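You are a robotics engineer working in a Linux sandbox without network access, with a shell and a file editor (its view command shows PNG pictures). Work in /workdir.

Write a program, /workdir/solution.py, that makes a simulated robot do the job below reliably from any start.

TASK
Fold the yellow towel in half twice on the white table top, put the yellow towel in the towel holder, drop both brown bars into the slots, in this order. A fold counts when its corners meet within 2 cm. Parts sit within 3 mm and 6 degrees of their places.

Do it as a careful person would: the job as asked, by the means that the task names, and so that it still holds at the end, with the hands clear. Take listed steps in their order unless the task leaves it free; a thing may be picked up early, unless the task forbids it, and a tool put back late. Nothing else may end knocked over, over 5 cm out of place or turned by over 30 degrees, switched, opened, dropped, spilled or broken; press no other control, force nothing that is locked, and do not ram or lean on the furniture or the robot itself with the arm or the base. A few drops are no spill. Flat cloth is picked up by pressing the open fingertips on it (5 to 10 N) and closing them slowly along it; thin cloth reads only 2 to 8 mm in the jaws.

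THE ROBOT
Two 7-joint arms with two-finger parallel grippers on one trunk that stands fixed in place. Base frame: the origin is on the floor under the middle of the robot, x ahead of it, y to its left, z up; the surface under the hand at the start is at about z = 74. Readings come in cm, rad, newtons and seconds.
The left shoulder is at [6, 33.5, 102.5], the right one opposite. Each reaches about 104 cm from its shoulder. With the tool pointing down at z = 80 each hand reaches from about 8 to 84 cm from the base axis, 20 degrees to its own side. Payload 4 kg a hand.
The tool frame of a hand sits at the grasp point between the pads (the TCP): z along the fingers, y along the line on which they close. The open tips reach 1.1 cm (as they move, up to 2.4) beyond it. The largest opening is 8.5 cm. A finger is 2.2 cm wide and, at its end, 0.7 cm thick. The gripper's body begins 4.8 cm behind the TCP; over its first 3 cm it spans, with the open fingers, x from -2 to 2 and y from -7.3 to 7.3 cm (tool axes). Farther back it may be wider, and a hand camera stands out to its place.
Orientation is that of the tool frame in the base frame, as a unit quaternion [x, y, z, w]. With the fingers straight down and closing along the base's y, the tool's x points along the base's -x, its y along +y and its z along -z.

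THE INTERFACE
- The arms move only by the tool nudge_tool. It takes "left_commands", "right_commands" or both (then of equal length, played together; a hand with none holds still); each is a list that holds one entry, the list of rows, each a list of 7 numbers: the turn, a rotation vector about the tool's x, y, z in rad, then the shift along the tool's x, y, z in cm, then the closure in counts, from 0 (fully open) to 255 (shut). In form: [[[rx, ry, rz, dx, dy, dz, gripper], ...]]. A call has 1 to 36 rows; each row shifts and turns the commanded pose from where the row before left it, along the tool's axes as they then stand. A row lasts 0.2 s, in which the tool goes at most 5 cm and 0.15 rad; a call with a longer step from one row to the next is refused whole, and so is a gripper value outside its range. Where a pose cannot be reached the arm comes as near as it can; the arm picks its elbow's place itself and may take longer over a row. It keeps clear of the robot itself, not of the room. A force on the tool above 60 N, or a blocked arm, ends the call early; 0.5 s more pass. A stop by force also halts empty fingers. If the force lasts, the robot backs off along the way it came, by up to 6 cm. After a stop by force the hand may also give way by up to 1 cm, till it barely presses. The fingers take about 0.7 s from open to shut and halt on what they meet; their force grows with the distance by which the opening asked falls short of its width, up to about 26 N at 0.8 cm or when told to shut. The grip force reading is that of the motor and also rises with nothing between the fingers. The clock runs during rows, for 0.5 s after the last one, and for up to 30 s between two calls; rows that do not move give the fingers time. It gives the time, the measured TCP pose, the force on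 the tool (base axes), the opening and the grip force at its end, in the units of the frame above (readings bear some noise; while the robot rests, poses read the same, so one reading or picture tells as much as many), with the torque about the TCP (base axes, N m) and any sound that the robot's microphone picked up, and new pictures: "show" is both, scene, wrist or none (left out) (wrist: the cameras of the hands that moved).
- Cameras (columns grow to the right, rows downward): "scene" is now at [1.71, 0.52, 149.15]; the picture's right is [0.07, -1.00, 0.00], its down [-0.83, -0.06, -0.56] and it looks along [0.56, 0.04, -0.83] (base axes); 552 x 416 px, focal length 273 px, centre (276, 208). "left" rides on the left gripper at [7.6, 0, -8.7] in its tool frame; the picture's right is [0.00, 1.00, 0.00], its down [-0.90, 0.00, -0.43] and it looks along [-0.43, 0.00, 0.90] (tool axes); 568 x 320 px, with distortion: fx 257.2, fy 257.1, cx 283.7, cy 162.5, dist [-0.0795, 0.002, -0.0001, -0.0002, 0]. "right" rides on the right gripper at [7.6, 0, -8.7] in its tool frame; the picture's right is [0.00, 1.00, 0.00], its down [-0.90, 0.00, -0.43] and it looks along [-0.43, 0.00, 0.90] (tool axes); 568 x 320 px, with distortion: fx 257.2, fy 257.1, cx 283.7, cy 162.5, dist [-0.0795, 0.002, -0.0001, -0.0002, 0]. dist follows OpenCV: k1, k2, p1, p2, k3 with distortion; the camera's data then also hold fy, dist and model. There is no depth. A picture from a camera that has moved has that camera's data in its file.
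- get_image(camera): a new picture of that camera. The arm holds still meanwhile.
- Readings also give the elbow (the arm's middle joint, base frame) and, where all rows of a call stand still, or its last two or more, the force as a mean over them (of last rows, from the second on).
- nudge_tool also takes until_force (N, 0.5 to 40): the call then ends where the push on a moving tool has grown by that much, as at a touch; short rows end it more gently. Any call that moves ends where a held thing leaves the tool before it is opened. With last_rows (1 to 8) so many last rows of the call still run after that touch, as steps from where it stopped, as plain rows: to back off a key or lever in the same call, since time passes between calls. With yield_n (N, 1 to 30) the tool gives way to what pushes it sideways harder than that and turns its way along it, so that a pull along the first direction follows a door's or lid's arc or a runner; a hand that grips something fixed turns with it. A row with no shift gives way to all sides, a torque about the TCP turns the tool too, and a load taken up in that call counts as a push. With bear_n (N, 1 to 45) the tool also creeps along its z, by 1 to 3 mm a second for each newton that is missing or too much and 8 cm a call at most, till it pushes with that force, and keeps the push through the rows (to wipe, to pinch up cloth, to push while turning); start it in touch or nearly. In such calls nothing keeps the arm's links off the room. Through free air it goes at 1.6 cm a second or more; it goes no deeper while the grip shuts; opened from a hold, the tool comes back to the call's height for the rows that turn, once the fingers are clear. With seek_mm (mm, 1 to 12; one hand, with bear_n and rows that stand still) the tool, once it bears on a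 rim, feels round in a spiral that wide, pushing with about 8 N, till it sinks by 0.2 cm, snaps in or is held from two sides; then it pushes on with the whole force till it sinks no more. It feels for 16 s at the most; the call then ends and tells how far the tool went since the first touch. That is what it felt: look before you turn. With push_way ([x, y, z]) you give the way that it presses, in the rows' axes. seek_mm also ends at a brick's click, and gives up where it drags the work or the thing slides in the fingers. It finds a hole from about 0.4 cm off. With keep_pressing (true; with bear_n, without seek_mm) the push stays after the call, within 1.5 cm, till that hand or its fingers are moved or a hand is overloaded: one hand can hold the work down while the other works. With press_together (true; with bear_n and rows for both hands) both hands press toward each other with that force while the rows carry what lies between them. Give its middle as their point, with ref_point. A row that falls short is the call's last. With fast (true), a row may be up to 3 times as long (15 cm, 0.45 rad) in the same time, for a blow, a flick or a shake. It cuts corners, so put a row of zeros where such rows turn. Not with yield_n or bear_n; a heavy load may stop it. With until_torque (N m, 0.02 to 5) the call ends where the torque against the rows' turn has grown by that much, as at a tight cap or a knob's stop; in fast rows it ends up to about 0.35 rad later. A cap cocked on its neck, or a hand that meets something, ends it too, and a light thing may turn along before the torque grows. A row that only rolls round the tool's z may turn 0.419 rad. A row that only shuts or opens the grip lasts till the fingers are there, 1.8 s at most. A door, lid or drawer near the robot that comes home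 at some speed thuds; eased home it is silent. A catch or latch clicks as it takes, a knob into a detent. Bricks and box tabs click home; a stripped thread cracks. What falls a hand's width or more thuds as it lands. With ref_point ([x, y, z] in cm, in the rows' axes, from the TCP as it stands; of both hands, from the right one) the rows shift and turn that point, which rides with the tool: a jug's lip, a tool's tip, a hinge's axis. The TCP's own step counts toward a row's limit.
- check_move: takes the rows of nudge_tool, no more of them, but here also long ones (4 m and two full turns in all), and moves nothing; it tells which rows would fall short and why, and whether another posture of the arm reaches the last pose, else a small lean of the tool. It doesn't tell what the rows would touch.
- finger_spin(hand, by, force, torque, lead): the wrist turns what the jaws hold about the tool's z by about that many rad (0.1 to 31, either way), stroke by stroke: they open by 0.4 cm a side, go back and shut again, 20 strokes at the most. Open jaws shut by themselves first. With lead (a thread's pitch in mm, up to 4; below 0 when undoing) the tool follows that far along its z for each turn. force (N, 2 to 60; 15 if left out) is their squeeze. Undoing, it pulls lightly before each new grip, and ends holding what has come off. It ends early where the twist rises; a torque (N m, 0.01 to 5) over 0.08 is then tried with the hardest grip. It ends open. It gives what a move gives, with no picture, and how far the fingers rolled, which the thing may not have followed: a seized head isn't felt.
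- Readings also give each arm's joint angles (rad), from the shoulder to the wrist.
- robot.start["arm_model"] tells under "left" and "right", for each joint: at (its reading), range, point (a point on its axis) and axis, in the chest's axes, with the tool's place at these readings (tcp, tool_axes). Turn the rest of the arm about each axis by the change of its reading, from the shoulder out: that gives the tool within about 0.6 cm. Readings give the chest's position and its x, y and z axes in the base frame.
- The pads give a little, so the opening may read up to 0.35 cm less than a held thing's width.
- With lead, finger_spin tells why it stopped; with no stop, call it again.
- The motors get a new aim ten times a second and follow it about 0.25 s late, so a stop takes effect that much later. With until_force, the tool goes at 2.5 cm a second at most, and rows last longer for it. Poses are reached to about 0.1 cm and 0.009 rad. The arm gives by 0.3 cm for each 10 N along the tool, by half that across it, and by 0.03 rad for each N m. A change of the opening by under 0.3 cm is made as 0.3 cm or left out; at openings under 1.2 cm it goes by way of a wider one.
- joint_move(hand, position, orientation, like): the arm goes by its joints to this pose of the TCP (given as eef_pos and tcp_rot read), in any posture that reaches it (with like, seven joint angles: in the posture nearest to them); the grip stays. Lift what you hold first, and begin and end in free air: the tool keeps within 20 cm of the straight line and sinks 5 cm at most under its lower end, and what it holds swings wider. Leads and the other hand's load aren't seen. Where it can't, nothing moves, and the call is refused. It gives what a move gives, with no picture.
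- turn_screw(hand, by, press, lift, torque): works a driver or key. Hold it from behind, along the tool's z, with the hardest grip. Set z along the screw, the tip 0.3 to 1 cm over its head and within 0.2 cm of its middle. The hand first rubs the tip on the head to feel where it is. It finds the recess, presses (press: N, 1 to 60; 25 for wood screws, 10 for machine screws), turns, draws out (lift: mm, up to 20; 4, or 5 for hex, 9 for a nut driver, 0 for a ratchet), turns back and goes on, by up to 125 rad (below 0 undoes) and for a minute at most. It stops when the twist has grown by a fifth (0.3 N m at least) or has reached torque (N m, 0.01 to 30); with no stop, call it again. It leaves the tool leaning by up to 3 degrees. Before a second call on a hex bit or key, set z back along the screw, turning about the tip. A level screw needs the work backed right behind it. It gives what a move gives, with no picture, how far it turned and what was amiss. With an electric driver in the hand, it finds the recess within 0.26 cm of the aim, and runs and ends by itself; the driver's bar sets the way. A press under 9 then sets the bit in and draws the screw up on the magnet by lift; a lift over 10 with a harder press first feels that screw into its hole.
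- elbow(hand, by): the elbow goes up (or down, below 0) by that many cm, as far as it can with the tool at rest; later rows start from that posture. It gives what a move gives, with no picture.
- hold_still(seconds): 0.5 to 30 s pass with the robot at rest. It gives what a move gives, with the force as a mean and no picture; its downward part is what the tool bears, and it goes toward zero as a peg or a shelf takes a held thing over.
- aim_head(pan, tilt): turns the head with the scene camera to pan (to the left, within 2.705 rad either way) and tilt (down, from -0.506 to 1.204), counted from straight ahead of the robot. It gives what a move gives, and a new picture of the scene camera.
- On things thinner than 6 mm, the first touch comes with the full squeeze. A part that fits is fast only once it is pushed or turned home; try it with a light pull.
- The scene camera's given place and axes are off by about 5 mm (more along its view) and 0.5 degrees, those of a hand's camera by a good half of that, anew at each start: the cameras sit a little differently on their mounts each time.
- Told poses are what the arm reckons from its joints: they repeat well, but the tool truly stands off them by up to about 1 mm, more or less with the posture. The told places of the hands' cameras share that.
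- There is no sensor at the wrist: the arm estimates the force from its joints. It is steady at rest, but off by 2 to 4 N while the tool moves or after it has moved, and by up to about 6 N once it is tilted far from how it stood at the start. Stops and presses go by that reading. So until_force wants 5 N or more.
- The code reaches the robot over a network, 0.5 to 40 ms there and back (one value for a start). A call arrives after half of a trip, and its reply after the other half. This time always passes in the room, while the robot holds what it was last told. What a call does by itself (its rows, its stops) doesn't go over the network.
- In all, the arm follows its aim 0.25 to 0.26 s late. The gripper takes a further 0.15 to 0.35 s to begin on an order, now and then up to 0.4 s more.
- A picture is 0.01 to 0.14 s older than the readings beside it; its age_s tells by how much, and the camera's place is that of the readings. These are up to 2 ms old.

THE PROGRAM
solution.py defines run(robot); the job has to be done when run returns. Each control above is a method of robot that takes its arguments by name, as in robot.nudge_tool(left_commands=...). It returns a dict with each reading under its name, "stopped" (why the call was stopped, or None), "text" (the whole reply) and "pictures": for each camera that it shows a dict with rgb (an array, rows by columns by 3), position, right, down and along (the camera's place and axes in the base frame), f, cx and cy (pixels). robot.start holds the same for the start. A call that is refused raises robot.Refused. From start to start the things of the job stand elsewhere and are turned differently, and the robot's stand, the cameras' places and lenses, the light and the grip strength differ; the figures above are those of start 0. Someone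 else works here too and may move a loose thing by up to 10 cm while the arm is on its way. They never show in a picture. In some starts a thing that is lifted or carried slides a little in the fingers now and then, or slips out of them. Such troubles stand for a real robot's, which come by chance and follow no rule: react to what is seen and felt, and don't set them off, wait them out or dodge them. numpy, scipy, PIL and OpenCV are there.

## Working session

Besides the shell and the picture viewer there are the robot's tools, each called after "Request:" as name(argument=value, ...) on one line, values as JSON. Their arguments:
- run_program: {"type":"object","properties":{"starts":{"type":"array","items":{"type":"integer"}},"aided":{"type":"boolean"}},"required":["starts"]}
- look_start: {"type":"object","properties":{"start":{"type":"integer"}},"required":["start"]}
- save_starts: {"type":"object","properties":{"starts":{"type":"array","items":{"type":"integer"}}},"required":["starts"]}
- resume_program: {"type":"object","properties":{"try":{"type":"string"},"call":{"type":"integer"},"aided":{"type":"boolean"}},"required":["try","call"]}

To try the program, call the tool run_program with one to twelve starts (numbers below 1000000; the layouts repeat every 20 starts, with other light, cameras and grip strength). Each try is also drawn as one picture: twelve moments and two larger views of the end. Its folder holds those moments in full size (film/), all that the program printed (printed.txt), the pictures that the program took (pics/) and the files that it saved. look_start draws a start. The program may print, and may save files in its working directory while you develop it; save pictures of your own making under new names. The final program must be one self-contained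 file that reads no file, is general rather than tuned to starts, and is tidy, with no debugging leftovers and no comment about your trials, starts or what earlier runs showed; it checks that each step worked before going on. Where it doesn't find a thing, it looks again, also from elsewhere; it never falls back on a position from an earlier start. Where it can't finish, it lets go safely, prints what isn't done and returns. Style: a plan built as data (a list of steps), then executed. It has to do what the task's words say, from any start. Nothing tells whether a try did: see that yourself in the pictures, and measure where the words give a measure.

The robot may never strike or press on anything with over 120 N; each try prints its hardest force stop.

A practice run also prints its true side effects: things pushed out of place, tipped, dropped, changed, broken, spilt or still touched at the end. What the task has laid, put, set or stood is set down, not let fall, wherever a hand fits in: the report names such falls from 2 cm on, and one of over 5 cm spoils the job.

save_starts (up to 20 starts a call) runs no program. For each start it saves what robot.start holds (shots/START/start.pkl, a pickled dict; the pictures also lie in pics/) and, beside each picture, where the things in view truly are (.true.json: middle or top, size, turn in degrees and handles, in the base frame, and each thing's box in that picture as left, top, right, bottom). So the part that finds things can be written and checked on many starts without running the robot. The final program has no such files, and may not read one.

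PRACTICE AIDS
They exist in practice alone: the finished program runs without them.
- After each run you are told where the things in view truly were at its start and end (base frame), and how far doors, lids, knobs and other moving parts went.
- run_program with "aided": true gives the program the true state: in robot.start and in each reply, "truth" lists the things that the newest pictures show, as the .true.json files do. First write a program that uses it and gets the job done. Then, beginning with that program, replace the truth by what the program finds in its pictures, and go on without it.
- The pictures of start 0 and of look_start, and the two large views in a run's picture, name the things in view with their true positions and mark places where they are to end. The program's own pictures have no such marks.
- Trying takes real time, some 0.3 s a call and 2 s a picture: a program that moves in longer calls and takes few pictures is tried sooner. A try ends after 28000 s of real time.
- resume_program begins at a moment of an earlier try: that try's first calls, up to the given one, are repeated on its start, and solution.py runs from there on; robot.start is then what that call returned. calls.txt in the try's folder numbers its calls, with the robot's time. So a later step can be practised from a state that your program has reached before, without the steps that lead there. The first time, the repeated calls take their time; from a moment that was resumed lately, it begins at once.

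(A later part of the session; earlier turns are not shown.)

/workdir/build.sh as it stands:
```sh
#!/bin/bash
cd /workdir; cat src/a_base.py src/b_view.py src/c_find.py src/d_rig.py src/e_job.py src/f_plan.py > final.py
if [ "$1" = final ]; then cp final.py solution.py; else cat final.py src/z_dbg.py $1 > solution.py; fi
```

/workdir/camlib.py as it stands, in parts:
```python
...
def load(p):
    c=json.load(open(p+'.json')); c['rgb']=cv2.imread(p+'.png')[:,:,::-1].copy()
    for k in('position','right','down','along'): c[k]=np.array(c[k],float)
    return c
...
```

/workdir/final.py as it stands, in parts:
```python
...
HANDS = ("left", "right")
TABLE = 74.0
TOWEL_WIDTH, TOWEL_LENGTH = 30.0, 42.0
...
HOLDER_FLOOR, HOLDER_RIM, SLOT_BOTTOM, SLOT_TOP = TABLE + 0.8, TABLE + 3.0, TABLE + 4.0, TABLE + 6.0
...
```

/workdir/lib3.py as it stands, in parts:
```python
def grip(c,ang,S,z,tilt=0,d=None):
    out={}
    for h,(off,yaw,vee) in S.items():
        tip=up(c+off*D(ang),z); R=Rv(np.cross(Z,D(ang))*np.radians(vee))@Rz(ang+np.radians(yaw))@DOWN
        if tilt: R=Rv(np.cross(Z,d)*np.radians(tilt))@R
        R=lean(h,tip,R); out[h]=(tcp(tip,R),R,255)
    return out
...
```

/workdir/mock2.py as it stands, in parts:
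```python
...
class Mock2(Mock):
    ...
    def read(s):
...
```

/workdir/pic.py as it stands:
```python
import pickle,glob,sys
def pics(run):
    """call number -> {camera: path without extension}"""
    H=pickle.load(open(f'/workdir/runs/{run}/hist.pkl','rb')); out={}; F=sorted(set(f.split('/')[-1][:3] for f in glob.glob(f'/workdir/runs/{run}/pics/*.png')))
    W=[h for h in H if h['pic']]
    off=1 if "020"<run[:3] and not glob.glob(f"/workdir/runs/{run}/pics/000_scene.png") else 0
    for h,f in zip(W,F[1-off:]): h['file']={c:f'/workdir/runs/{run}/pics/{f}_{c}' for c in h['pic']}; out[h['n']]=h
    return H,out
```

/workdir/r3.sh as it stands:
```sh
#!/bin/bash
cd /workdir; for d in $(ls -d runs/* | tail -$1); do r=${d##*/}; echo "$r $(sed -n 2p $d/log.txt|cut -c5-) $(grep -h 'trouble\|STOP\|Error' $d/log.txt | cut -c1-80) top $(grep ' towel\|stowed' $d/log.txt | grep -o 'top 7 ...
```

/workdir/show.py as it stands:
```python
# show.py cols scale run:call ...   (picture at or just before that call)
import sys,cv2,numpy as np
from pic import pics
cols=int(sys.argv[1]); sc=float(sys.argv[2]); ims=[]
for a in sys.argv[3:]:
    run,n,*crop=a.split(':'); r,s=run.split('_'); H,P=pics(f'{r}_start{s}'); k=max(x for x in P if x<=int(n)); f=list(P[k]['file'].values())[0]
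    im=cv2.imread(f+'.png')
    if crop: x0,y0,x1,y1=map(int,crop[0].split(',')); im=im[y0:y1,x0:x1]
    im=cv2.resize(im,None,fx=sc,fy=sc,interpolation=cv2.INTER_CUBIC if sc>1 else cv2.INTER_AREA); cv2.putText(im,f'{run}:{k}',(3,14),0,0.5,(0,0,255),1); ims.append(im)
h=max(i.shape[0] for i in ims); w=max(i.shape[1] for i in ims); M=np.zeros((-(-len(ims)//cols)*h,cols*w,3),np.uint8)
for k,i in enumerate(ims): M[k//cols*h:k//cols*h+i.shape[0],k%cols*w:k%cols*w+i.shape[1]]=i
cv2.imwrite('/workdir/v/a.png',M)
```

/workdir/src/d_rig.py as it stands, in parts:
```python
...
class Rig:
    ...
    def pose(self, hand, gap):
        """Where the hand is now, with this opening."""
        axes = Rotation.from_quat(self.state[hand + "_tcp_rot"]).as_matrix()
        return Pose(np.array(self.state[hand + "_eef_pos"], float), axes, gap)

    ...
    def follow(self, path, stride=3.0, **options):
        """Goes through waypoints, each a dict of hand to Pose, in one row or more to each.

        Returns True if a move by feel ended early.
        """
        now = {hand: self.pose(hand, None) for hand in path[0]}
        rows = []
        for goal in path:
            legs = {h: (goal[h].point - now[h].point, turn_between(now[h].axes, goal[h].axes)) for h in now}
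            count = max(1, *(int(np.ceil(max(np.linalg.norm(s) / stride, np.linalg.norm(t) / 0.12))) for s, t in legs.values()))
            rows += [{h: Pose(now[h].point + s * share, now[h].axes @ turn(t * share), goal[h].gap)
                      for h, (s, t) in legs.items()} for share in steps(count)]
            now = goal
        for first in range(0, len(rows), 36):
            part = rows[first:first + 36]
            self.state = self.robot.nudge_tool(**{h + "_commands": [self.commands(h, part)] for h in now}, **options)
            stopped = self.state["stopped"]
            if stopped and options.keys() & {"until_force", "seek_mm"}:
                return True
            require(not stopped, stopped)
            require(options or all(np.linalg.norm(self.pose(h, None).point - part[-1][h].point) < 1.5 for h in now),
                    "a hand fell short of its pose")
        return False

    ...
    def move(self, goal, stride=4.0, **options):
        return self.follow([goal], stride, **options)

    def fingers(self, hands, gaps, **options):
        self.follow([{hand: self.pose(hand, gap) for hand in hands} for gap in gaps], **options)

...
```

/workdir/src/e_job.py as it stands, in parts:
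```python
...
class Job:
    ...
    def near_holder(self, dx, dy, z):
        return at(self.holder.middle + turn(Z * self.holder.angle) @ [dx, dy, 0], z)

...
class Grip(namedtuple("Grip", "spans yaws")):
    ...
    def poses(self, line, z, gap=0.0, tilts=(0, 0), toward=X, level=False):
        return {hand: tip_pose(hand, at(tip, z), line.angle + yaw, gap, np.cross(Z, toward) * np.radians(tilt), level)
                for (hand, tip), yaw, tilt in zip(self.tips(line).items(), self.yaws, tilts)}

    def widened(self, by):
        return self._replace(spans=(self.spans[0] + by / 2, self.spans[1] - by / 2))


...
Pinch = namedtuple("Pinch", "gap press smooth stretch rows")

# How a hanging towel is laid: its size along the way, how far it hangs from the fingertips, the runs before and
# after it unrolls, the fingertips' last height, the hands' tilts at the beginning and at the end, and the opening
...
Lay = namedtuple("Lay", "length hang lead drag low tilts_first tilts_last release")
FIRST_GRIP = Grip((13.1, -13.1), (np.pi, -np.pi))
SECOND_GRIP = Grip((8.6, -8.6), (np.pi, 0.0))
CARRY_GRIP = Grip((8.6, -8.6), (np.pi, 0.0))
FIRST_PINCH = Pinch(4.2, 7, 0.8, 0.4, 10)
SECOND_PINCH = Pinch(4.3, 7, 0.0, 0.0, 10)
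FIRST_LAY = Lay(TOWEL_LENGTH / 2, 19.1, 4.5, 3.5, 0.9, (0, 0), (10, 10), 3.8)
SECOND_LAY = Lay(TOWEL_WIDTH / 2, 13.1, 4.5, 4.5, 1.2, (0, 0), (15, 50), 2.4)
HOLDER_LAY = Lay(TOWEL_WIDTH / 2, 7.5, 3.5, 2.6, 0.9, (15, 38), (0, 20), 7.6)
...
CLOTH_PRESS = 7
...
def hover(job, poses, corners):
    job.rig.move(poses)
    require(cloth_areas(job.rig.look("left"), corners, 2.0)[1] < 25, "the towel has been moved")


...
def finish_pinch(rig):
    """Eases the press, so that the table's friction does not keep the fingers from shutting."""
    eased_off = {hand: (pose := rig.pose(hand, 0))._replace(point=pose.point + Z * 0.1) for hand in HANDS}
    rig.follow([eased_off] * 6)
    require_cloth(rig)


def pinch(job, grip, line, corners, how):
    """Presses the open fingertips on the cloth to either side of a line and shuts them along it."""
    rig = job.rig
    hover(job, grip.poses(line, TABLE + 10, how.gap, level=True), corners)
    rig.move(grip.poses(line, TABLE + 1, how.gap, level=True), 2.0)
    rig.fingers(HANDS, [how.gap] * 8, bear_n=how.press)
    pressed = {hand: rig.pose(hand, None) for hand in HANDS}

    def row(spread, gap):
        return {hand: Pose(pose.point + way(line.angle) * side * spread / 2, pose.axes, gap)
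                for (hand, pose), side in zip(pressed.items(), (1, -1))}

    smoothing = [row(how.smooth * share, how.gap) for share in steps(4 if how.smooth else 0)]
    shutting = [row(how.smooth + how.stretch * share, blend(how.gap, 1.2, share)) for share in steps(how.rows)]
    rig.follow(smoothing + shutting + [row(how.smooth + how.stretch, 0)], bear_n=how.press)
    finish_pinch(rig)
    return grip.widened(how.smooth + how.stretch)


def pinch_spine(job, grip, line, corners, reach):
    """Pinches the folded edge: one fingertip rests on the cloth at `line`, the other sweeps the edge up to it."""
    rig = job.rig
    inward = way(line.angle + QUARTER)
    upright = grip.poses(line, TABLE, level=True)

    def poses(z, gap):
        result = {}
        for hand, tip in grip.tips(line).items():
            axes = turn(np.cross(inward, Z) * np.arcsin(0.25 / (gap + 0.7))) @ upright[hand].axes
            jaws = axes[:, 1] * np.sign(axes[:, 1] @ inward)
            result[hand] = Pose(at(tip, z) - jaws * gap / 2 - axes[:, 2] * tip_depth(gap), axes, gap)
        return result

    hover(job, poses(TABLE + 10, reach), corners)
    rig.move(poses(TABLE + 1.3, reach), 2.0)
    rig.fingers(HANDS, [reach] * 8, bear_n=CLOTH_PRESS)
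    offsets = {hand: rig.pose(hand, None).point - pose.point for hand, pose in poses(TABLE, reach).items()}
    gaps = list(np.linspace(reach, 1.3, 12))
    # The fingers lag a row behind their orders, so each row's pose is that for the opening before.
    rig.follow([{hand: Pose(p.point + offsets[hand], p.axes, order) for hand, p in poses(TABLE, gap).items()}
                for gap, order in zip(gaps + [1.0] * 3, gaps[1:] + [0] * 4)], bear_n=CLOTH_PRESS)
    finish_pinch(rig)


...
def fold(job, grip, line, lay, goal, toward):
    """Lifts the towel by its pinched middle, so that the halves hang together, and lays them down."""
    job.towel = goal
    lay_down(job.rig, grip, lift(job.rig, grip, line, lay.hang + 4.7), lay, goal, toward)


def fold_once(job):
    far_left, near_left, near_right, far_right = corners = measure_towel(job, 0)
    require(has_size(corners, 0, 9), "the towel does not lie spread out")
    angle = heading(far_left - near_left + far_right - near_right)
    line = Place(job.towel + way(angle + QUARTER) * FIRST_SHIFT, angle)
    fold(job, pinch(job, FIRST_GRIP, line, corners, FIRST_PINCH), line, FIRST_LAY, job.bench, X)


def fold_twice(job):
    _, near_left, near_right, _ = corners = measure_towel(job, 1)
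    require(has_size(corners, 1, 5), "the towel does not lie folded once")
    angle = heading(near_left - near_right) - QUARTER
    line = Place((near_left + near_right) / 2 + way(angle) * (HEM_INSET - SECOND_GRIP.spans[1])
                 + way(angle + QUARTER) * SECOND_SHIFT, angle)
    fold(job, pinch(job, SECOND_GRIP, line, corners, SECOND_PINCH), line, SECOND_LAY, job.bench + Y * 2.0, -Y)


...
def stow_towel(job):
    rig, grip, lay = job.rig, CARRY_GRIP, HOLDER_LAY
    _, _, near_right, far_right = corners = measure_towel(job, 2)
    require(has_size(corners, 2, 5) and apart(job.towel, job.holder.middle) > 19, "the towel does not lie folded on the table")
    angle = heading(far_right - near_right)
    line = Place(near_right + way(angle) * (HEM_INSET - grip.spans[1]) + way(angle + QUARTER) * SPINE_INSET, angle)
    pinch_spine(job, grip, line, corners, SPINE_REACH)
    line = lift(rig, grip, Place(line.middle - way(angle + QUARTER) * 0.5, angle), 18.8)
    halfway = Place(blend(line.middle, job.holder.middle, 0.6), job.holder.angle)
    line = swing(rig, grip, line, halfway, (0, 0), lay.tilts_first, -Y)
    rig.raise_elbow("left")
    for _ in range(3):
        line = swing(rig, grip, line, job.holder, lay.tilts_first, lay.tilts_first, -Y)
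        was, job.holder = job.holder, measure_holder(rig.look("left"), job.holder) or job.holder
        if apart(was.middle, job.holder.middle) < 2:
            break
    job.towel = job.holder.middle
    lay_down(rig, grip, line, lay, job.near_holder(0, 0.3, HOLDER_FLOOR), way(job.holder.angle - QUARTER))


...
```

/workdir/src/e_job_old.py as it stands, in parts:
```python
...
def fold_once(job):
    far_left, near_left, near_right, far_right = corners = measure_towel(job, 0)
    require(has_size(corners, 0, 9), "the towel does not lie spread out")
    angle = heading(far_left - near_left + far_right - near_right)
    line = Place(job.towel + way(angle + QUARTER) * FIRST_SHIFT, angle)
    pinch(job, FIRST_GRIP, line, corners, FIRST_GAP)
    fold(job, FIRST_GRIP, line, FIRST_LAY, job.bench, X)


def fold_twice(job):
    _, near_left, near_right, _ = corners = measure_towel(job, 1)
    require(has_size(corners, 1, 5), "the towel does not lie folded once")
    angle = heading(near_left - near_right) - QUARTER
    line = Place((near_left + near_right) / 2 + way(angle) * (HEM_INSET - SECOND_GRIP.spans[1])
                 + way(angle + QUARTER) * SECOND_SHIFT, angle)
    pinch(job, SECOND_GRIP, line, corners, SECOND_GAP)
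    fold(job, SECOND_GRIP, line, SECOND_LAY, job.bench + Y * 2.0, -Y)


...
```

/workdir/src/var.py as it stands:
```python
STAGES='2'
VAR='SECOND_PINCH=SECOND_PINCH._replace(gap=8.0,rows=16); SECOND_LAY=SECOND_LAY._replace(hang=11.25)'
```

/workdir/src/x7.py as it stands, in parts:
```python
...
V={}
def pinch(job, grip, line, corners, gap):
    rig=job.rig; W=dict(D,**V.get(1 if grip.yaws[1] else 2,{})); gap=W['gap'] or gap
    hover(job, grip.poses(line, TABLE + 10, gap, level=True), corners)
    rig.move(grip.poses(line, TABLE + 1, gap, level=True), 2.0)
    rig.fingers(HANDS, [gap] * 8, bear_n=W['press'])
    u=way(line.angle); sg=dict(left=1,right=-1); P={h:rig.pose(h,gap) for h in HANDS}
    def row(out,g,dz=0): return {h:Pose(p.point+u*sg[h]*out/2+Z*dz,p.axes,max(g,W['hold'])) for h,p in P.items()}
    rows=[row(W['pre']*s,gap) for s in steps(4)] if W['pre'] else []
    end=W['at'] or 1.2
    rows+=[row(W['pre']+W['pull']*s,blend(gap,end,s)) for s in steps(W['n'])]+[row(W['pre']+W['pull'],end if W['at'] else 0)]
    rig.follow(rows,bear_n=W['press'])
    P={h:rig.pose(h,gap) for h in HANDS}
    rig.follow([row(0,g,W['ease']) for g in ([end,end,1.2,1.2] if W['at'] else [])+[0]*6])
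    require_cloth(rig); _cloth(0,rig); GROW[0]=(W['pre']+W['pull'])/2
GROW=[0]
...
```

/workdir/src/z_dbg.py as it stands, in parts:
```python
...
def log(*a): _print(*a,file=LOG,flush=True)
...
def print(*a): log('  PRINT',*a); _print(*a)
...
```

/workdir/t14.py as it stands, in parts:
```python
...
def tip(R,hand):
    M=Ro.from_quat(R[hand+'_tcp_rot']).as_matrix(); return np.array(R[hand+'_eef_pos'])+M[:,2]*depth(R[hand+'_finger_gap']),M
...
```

```bash
cd /workdir && ./r3.sh 4
```

```text
057_start44 2 HEM_INSET=0.7; SECOND_GRIP=SECOND_GRIP._replace(spans=(8.6,-10.05))  top 75.5 78.0 
   #14 hang [[11.4,7.8,-4.1],[9.6,-5.5,-4.0],[0.5,-0.7,0.1]] gaps 0.26 0.29 42.6 7.2
   #17 end [[13.8,6.9,-0.2],[16.8,-2.4,-0.2],[1.9,-1.6,-0.2]] top 78.1 g 0.26 0.29
    F2 lat R -0.17/-0.01 L -0.17 in 0.9/0.1 g0.26/0.29 take [1.8 1.8 1.7 1.5] y [6.9 -2.4 -1.6] x [13.8 16.8 1.9] M 17.0
058_start50 2 HEM_INSET=0.7; SECOND_GRIP=SECOND_GRIP._replace(spans=(8.6,-10.05))  top 75.3 79.2 
   #14 hang [[10.8,5.7,-4.1],[10.7,-7.8,-4.1],[0.3,-1.1,0.0]] gaps 0.4 0.28 6.5 7.1
   #17 end [[15.7,5.5,-0.2],[13.5,-6.4,-0.2],[0.6,0.0,-0.2]] top 79.5 g 0.45 0.28
    F2 lat R -0.05/ 0.15 L -0.05 in 0.9/0.2 g0.45/0.28 take [1.6 1.8 0.7 0.4] y [5.5 -6.4 0.0] x [15.7 13.5 0.6] M 16.6
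059_start44 2 SECOND_PINCH=SECOND_PINCH._replace(gap=8.0,rows=16); SECOND_LAY=SECOND_LAY._replace(hang=11.25)    #10 STOP stopped in row 2 (right hand): the held thing left the tool; the com
trouble stopped in row 2 (right hand): the held thing left the tool; the command top 75.5 
060_start50 2 SECOND_PINCH=SECOND_PINCH._replace(gap=8.0,rows=16); SECOND_LAY=SECOND_LAY._replace(hang=11.25)  top 75.3 75.9 
   #14 hang [[0.2,-0.7,0.0],[0.3,-3.0,-0.3],[-0.1,-3.3,0.0]] gaps 0.45 0.47 9.6 10.3
   #17 end [[0.2,-0.2,-0.1],[0.3,-0.3,-0.4],[-0.1,-0.7,-0.5]] top 77.8 g 0.45 0.47
    F2 lat R -0.10/ 0.10 L -0.10 in 2.4/1.7 g0.45/0.47 take [3.0 3.8 3.4 2.8] y [-0.2 -0.3 -0.7] x [0.2 0.3 -0.1] M 0.9
22:39:59Traceback (most recent call last):
  File "/workdir/t17.py", line 15, in <module>
    R0,R=H[i-1]['r'],H[i+1]['r']; p,_=tip(R0,'right'); q,_=tip(R0,'left'); u=(q-p)*[1,1,0]; u/=np.linalg.norm(u); n=np.cross([0,0,1],u)
                     ~^^^^^
IndexError: list index out of range
```

```bash
cd /workdir && grep -h STOP runs/059*/log.txt | cut -c1-200; python3 - <<'E'
import pickle
H=pickle.load(open('runs/059_start44/hist.pkl','rb'))
for h in H[8:10]: print(h['r']['text'][:900].replace('\n',' | '))
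E
python3 show.py 2 1.1 060_50:12 060_50:14 060_50:17 060_50:24
```

```text
   #10 STOP stopped in row 2 (right hand): the held thing left the tool; the commanded pose is now the measured one
t: 106.0 | left_eef_pos: [58.75, -0.32, 75.45] | left_tcp_rot: [1.0, 0.008, 0.002, 0.0] | left_force: [-4.6, 2.8, 7.2] | left_mean force: [-3.58, 2.28, 4.49] | left_torque: [-0.31, -0.41, 0.05] | left_finger_gap: 8.06 | left_grasp_force: 2.4 | left_joint angles: [0.391, 1.079, -0.389, 1.114, 0.407, 1.019, -0.82] | left_elbow: [40.41, 19.4, 122.59] | right_eef_pos: [41.55, -0.45, 75.46] | right_tcp_rot: [-0.005, 1.0, 0.0, -0.001] | right_force: [-1.4, -0.3, 7.3] | right_mean force: [-0.86, 0.32, 4.1] | right_torque: [-0.25, -0.13, 0.15] | right_finger_gap: 8.13 | right_grasp_force: 3.0 | right_joint angles: [0.295, 0.951, -0.74, 1.709, 0.836, 0.831, 1.726] | right_elbow: [38.72, -23.82, 127.29] | left joints allow a turn about the tool's z of: [4.189, -2.618] | right joints allow a turn about the tool's z of: [6.283, -1.571] | chest position: [-0.04, -0.01, 102.48] | chest axes: [[1.0, 0.0, 0.0003], [0.0, 1.0, 0.0], [-0.0003, 0.0, 
t: 107.3 | left_eef_pos: [58.85, -0.35, 75.85] | left_tcp_rot: [1.0, 0.008, 0.002, 0.001] | left_force: [-2.1, 1.1, 1.8] | left_mean force: [-2.26, 2.3, 9.12] | left_torque: [-0.08, -0.15, 0.02] | left_finger_gap: 6.94 | left_grasp_force: 0.9 | left_joint angles: [0.389, 1.073, -0.391, 1.11, 0.403, 1.025, -0.817] | left_elbow: [40.28, 19.5, 122.81] | right_eef_pos: [41.61, -0.32, 75.74] | right_tcp_rot: [-0.005, 1.0, 0.0, 0.001] | right_force: [-0.1, 1.5, 0.7] | right_mean force: [-0.6, 0.7, 11.87] | right_torque: [-0.28, -0.22, -0.05] | right_finger_gap: 7.87 | right_grasp_force: 0.1 | right_joint angles: [0.297, 0.946, -0.742, 1.707, 0.834, 0.834, 1.726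] | right_elbow: [38.59, -23.79, 127.39] | left joints allow a turn about the tool's z of: [4.189, -2.618] | right joints allow a turn about the tool's z of: [6.283, -1.571] | chest position: [-0.02, -0.01, 102.48] | chest axes: [[1.0, 0.0, 0.0001], [0.0, 1.0, 0.0], [-0.0001, 0.0,
```

View /workdir/v/a.png

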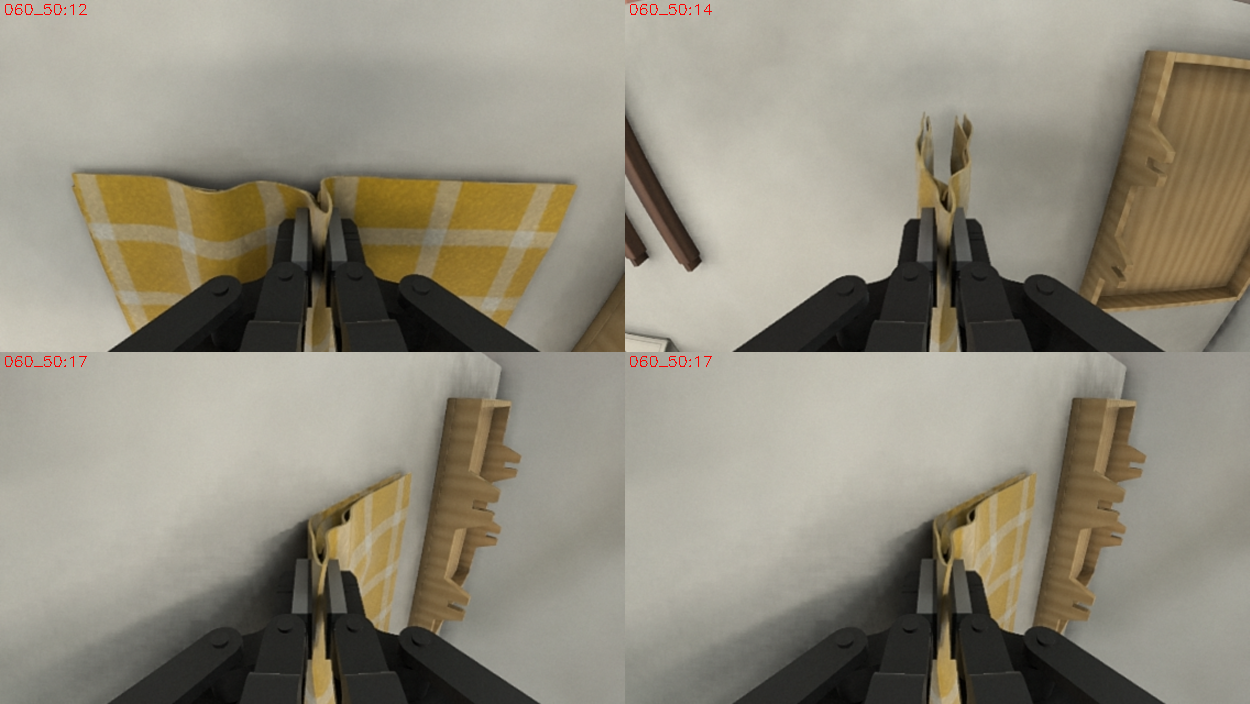

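```bash
cd /workdir && cat > t26.py <<'E'
import sys,pickle,glob,numpy as np
from t14 import tw,tip
for a in sys.argv[1:]:
  for d in sorted(glob.glob('runs/'+a.replace('_','_start')+'*')):
    H=pickle.load(open(d+'/hist.pkl','rb'))
    for i,h in enumerate(H):
        k=h['kw']
        if k.get('bear_n') and 'right_commands' in k and k['right_commands'][0][-1][6]>k['right_commands'][0][0][6]:
            s=d[5:].replace('start','')+' #%d'%h['n']
            for x in('left','right'):
                s+=' |'+' '.join('z%.2f g%.2f F%.0f'%(tip(R,x)[0][2]-74,R[x+'_finger_gap'],R[x+'_force'][2]) for R in [H[j]['r'] for j in(i-1,i,i+1) if x+'_force' in H[j]['r']])
            print(s,'dt %.1f'%(h['r']['t']-H[i-1]['r']['t']))
E
python3 t26.py 060_50 056_34 056_38 056_44
```

```text
060_50 #10 |z0.18 g8.12 F8 z0.21 g0.45 F7 z0.22 g0.45 F6 |z0.27 g8.07 F7 z0.30 g0.53 F7 z0.29 g0.47 F4 dt 9.9
056_34 #30 |z0.19 g4.23 F6 z0.23 g0.23 F7 z0.23 g0.23 F6 |z0.18 g4.23 F8 z0.21 g0.23 F7 z0.22 g0.23 F5 dt 19.9
056_34 #54 |z0.26 g4.37 F7 z0.25 g0.28 F7 z0.26 g0.23 F6 |z0.26 g4.32 F8 z0.28 g0.48 F7 z0.28 g0.48 F6 dt 10.9
056_34 #78 |z0.19 g8.51 F7 z0.31 g0.85 F6 z0.31 g0.85 F6 |z0.33 g8.51 F4 z0.49 g0.71 F6 z0.51 g0.71 F4 dt 3.5
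056_38 #30 |z0.15 g4.27 F7 z0.14 g0.28 F7 z0.15 g0.28 F5 |z0.14 g4.20 F8 z0.15 g0.28 F7 z0.15 g0.28 F7 dt 10.3
056_38 #54 |z0.19 g4.38 F7 z0.18 g0.38 F8 z0.19 g0.38 F6 |z0.25 g4.38 F7 z0.27 g0.32 F8 z0.28 g0.32 F6 dt 7.9
056_38 #78 |z0.16 g8.57 F8 z0.23 g0.59 F8 z0.24 g0.59 F6 |z0.20 g8.61 F6 z0.34 g0.73 F5 z0.34 g0.73 F6 dt 3.5
056_44 #30 |z0.17 g4.22 F7 z0.18 g0.29 F6 z0.18 g0.29 F7 |z0.14 g4.29 F7 z0.21 g0.26 F5 z0.22 g0.26 F4 dt 12.9
056_44 #54 |z0.24 g4.32 F7 z0.24 g0.29 F7 z0.24 g0.29 F7 |z0.25 g4.35 F8 z0.27 g0.29 F7 z0.28 g0.29 F6 dt 10.5
```

```bash
cd /workdir && ls runs/060_start50/pics | grep png | tr '\n' ' '; cat show.py | head -30; grep towel runs/060_start50/log.txt
```

```text
060_left.png 064_left.png 070_right.png 072_right.png 076_right.png 086_left.png 091_right.png 092_scene.png # show.py cols scale run:call ...   (picture at or just before that call)
import sys,cv2,numpy as np
from pic import pics
cols=int(sys.argv[1]); sc=float(sys.argv[2]); ims=[]
for a in sys.argv[3:]:
    run,n,*crop=a.split(':'); r,s=run.split('_'); H,P=pics(f'{r}_start{s}'); k=max(x for x in P if x<=int(n)); f=list(P[k]['file'].values())[0]
    im=cv2.imread(f+'.png')
    if crop: x0,y0,x1,y1=map(int,crop[0].split(',')); im=im[y0:y1,x0:x1]
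    im=cv2.resize(im,None,fx=sc,fy=sc,interpolation=cv2.INTER_CUBIC if sc>1 else cv2.INTER_AREA); cv2.putText(im,f'{run}:{k}',(3,14),0,0.5,(0,0,255),1); ims.append(im)
h=max(i.shape[0] for i in ims); w=max(i.shape[1] for i in ims); M=np.zeros((-(-len(ims)//cols)*h,cols*w,3),np.uint8)
for k,i in enumerate(ims): M[k//cols*h:k//cols*h+i.shape[0],k%cols*w:k%cols*w+i.shape[1]]=i
cv2.imwrite('/workdir/v/a.png',M)
 #4 towel sides [20.5,29.5,20.4,29.7] mid-err [0.0,0.0] own [[0.2,-0.4,-0.2],[1.2,-29.9,-0.2],[0.1,-29.9,-0.1]] F1 0.5 1.1 M 29.9 top 75.3
 #25 towel sides [20.4,14.9,21.4,14.8] mid-err [-0.2,-0.0] own [[0.2,-0.1,-0.1],[0.2,-0.2,-0.4],[-0.2,-0.6,-0.5]] F1 0.2 0.6 M 0.8 top 75.9
```

```bash
cd /workdir && python3 show.py 2 1.3 060_50:25 060_50:4
```

```text
(no output)
```

View /workdir/v/a.png

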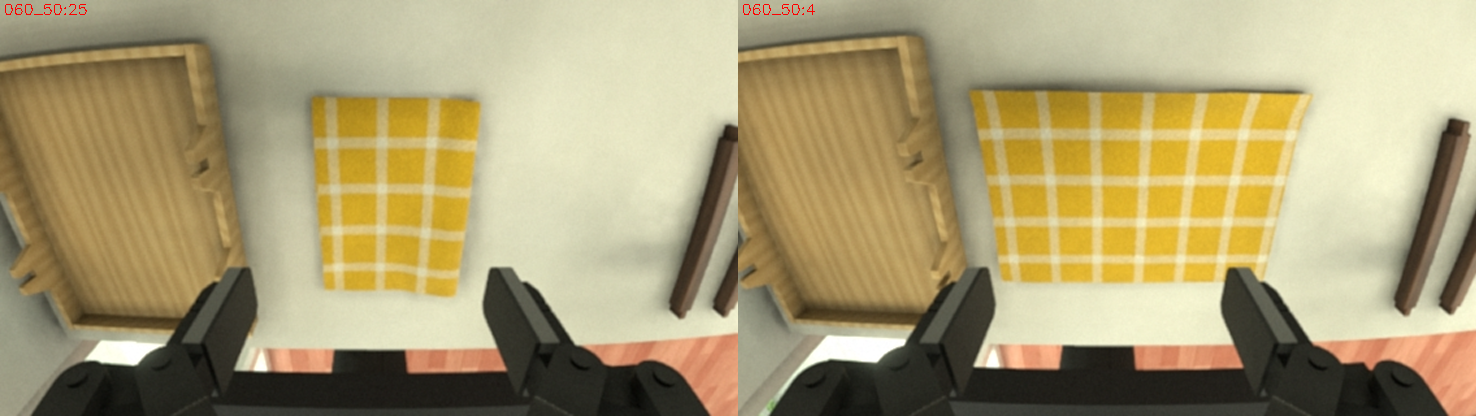

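```bash
cd /workdir && python3 - <<'E'
s=open('src/e_job.py').read()
a=s.index('def pinch(job'); b=s.index('def pinch_spine')
s=s[:a]+'''def pinch(job, grip, line, corners, gap):
    """Presses the open fingertips on the cloth to either side of a line and shuts them slowly along it."""
    rig = job.rig
    hover(job, grip.poses(line, TABLE + 10, gap, level=True), corners)
    rig.move(grip.poses(line, TABLE + 1, gap, level=True), 2.0)
    for _ in range(5):      # a fingertip that lifts off for a moment ends the call
        rig.fingers(HANDS, [gap] * 8, bear_n=CLOTH_PRESS)
        if not rig.fingers(HANDS, [*np.arange(gap - 0.35, 1.1, -0.35), 0], bear_n=CLOTH_PRESS):
            break
        gap = min(rig.gap(hand) for hand in HANDS)
    finish_pinch(rig)


'''+s[b:]
a=s.index('    def widened'); b=s.index('# How a hanging towel is laid')
s=s[:a].rstrip()+'\n\n\n'+s[b:]
s=s.replace('''FIRST_PINCH = Pinch(4.2, 7, 0.8, 0.4, 10)
SECOND_PINCH = Pinch(4.3, 7, 0.0, 0.0, 10)
''','''FIRST_GAP, SECOND_GAP = 4.2, 8.0
''')
s=s.replace("SECOND_LAY = Lay(TOWEL_WIDTH / 2, 13.1,","SECOND_LAY = Lay(TOWEL_WIDTH / 2, 11.25,")
s=s.replace('''    fold(job, pinch(job, FIRST_GRIP, line, corners, FIRST_PINCH), line, FIRST_LAY, job.bench, X)''','''    pinch(job, FIRST_GRIP, line, corners, FIRST_GAP)
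    fold(job, FIRST_GRIP, line, FIRST_LAY, job.bench, X)''')
s=s.replace('''    fold(job, pinch(job, SECOND_GRIP, line, corners, SECOND_PINCH), line, SECOND_LAY, job.bench + Y * 2.0, -Y)''','''    pinch(job, SECOND_GRIP, line, corners, SECOND_GAP)
    fold(job, SECOND_GRIP, line, SECOND_LAY, job.bench + Y * 2.0, -Y)''')
s=s.replace("job.near_holder(0, 0.3, HOLDER_FLOOR)","job.near_holder(0, -1.7, HOLDER_FLOOR)")
open('src/e_job.py','w').write(s)
s=open('src/d_rig.py').read()
s=s.replace('''            if stopped and options.keys() & {"until_force", "seek_mm"}:''','''            if stopped and options:''')
s=s.replace("        self.follow([{hand: self.pose(hand, gap) for hand in hands} for gap in gaps], **options)","        return self.follow([{hand: self.pose(hand, gap) for hand in hands} for gap in gaps], **options)")
open('src/d_rig.py','w').write(s)
E
cat > src/x12.py <<'E'
PLAN=[s._replace(tries=1) if i else s for i,s in enumerate(PLAN[:4])]+PLAN[-1:]
_run12=run
def run(robot):
    import zlib
    k=zlib.crc32(repr(list(robot.start['left_eef_pos'])+list(robot.start['right_eef_pos'])).encode())%len(VARS); log('VAR',VARS[k]); exec(VARS[k],globals()); _run12(robot)
E
cat > b3.sh <<'E'
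#!/bin/bash
# b3.sh "variant" "variant" ...
cd /workdir; python3 -c "import sys;print('VARS=%r'%sys.argv[1:])" "$@" > src/var.py; ./build.sh "src/var.py $X src/x12.py"; python3 mock2.py 3 2>&1 | tail -3; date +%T
E
chmod +x b3.sh; ./b3.sh "pass" "FIRST_GAP=8.0; FIRST_LAY=FIRST_LAY._replace(hang=17.2,tilts_last=(30,30),low=1.2,release=2.4)"
```

```text
fold the towel in half: a hand fell short of its pose
Done.
3 [54.  40.5] t 172 calls 108 [[1.6, -64.4, -2.0], [-2.2, -72.5, -2.0]] fold_once[c14 ey23 l4:-6.1 t91] fold_twice[c9 ey-2 r6:0.5 t50] stow_towel[c12 ey2 r4:0.5 t48]
22:41:58
```

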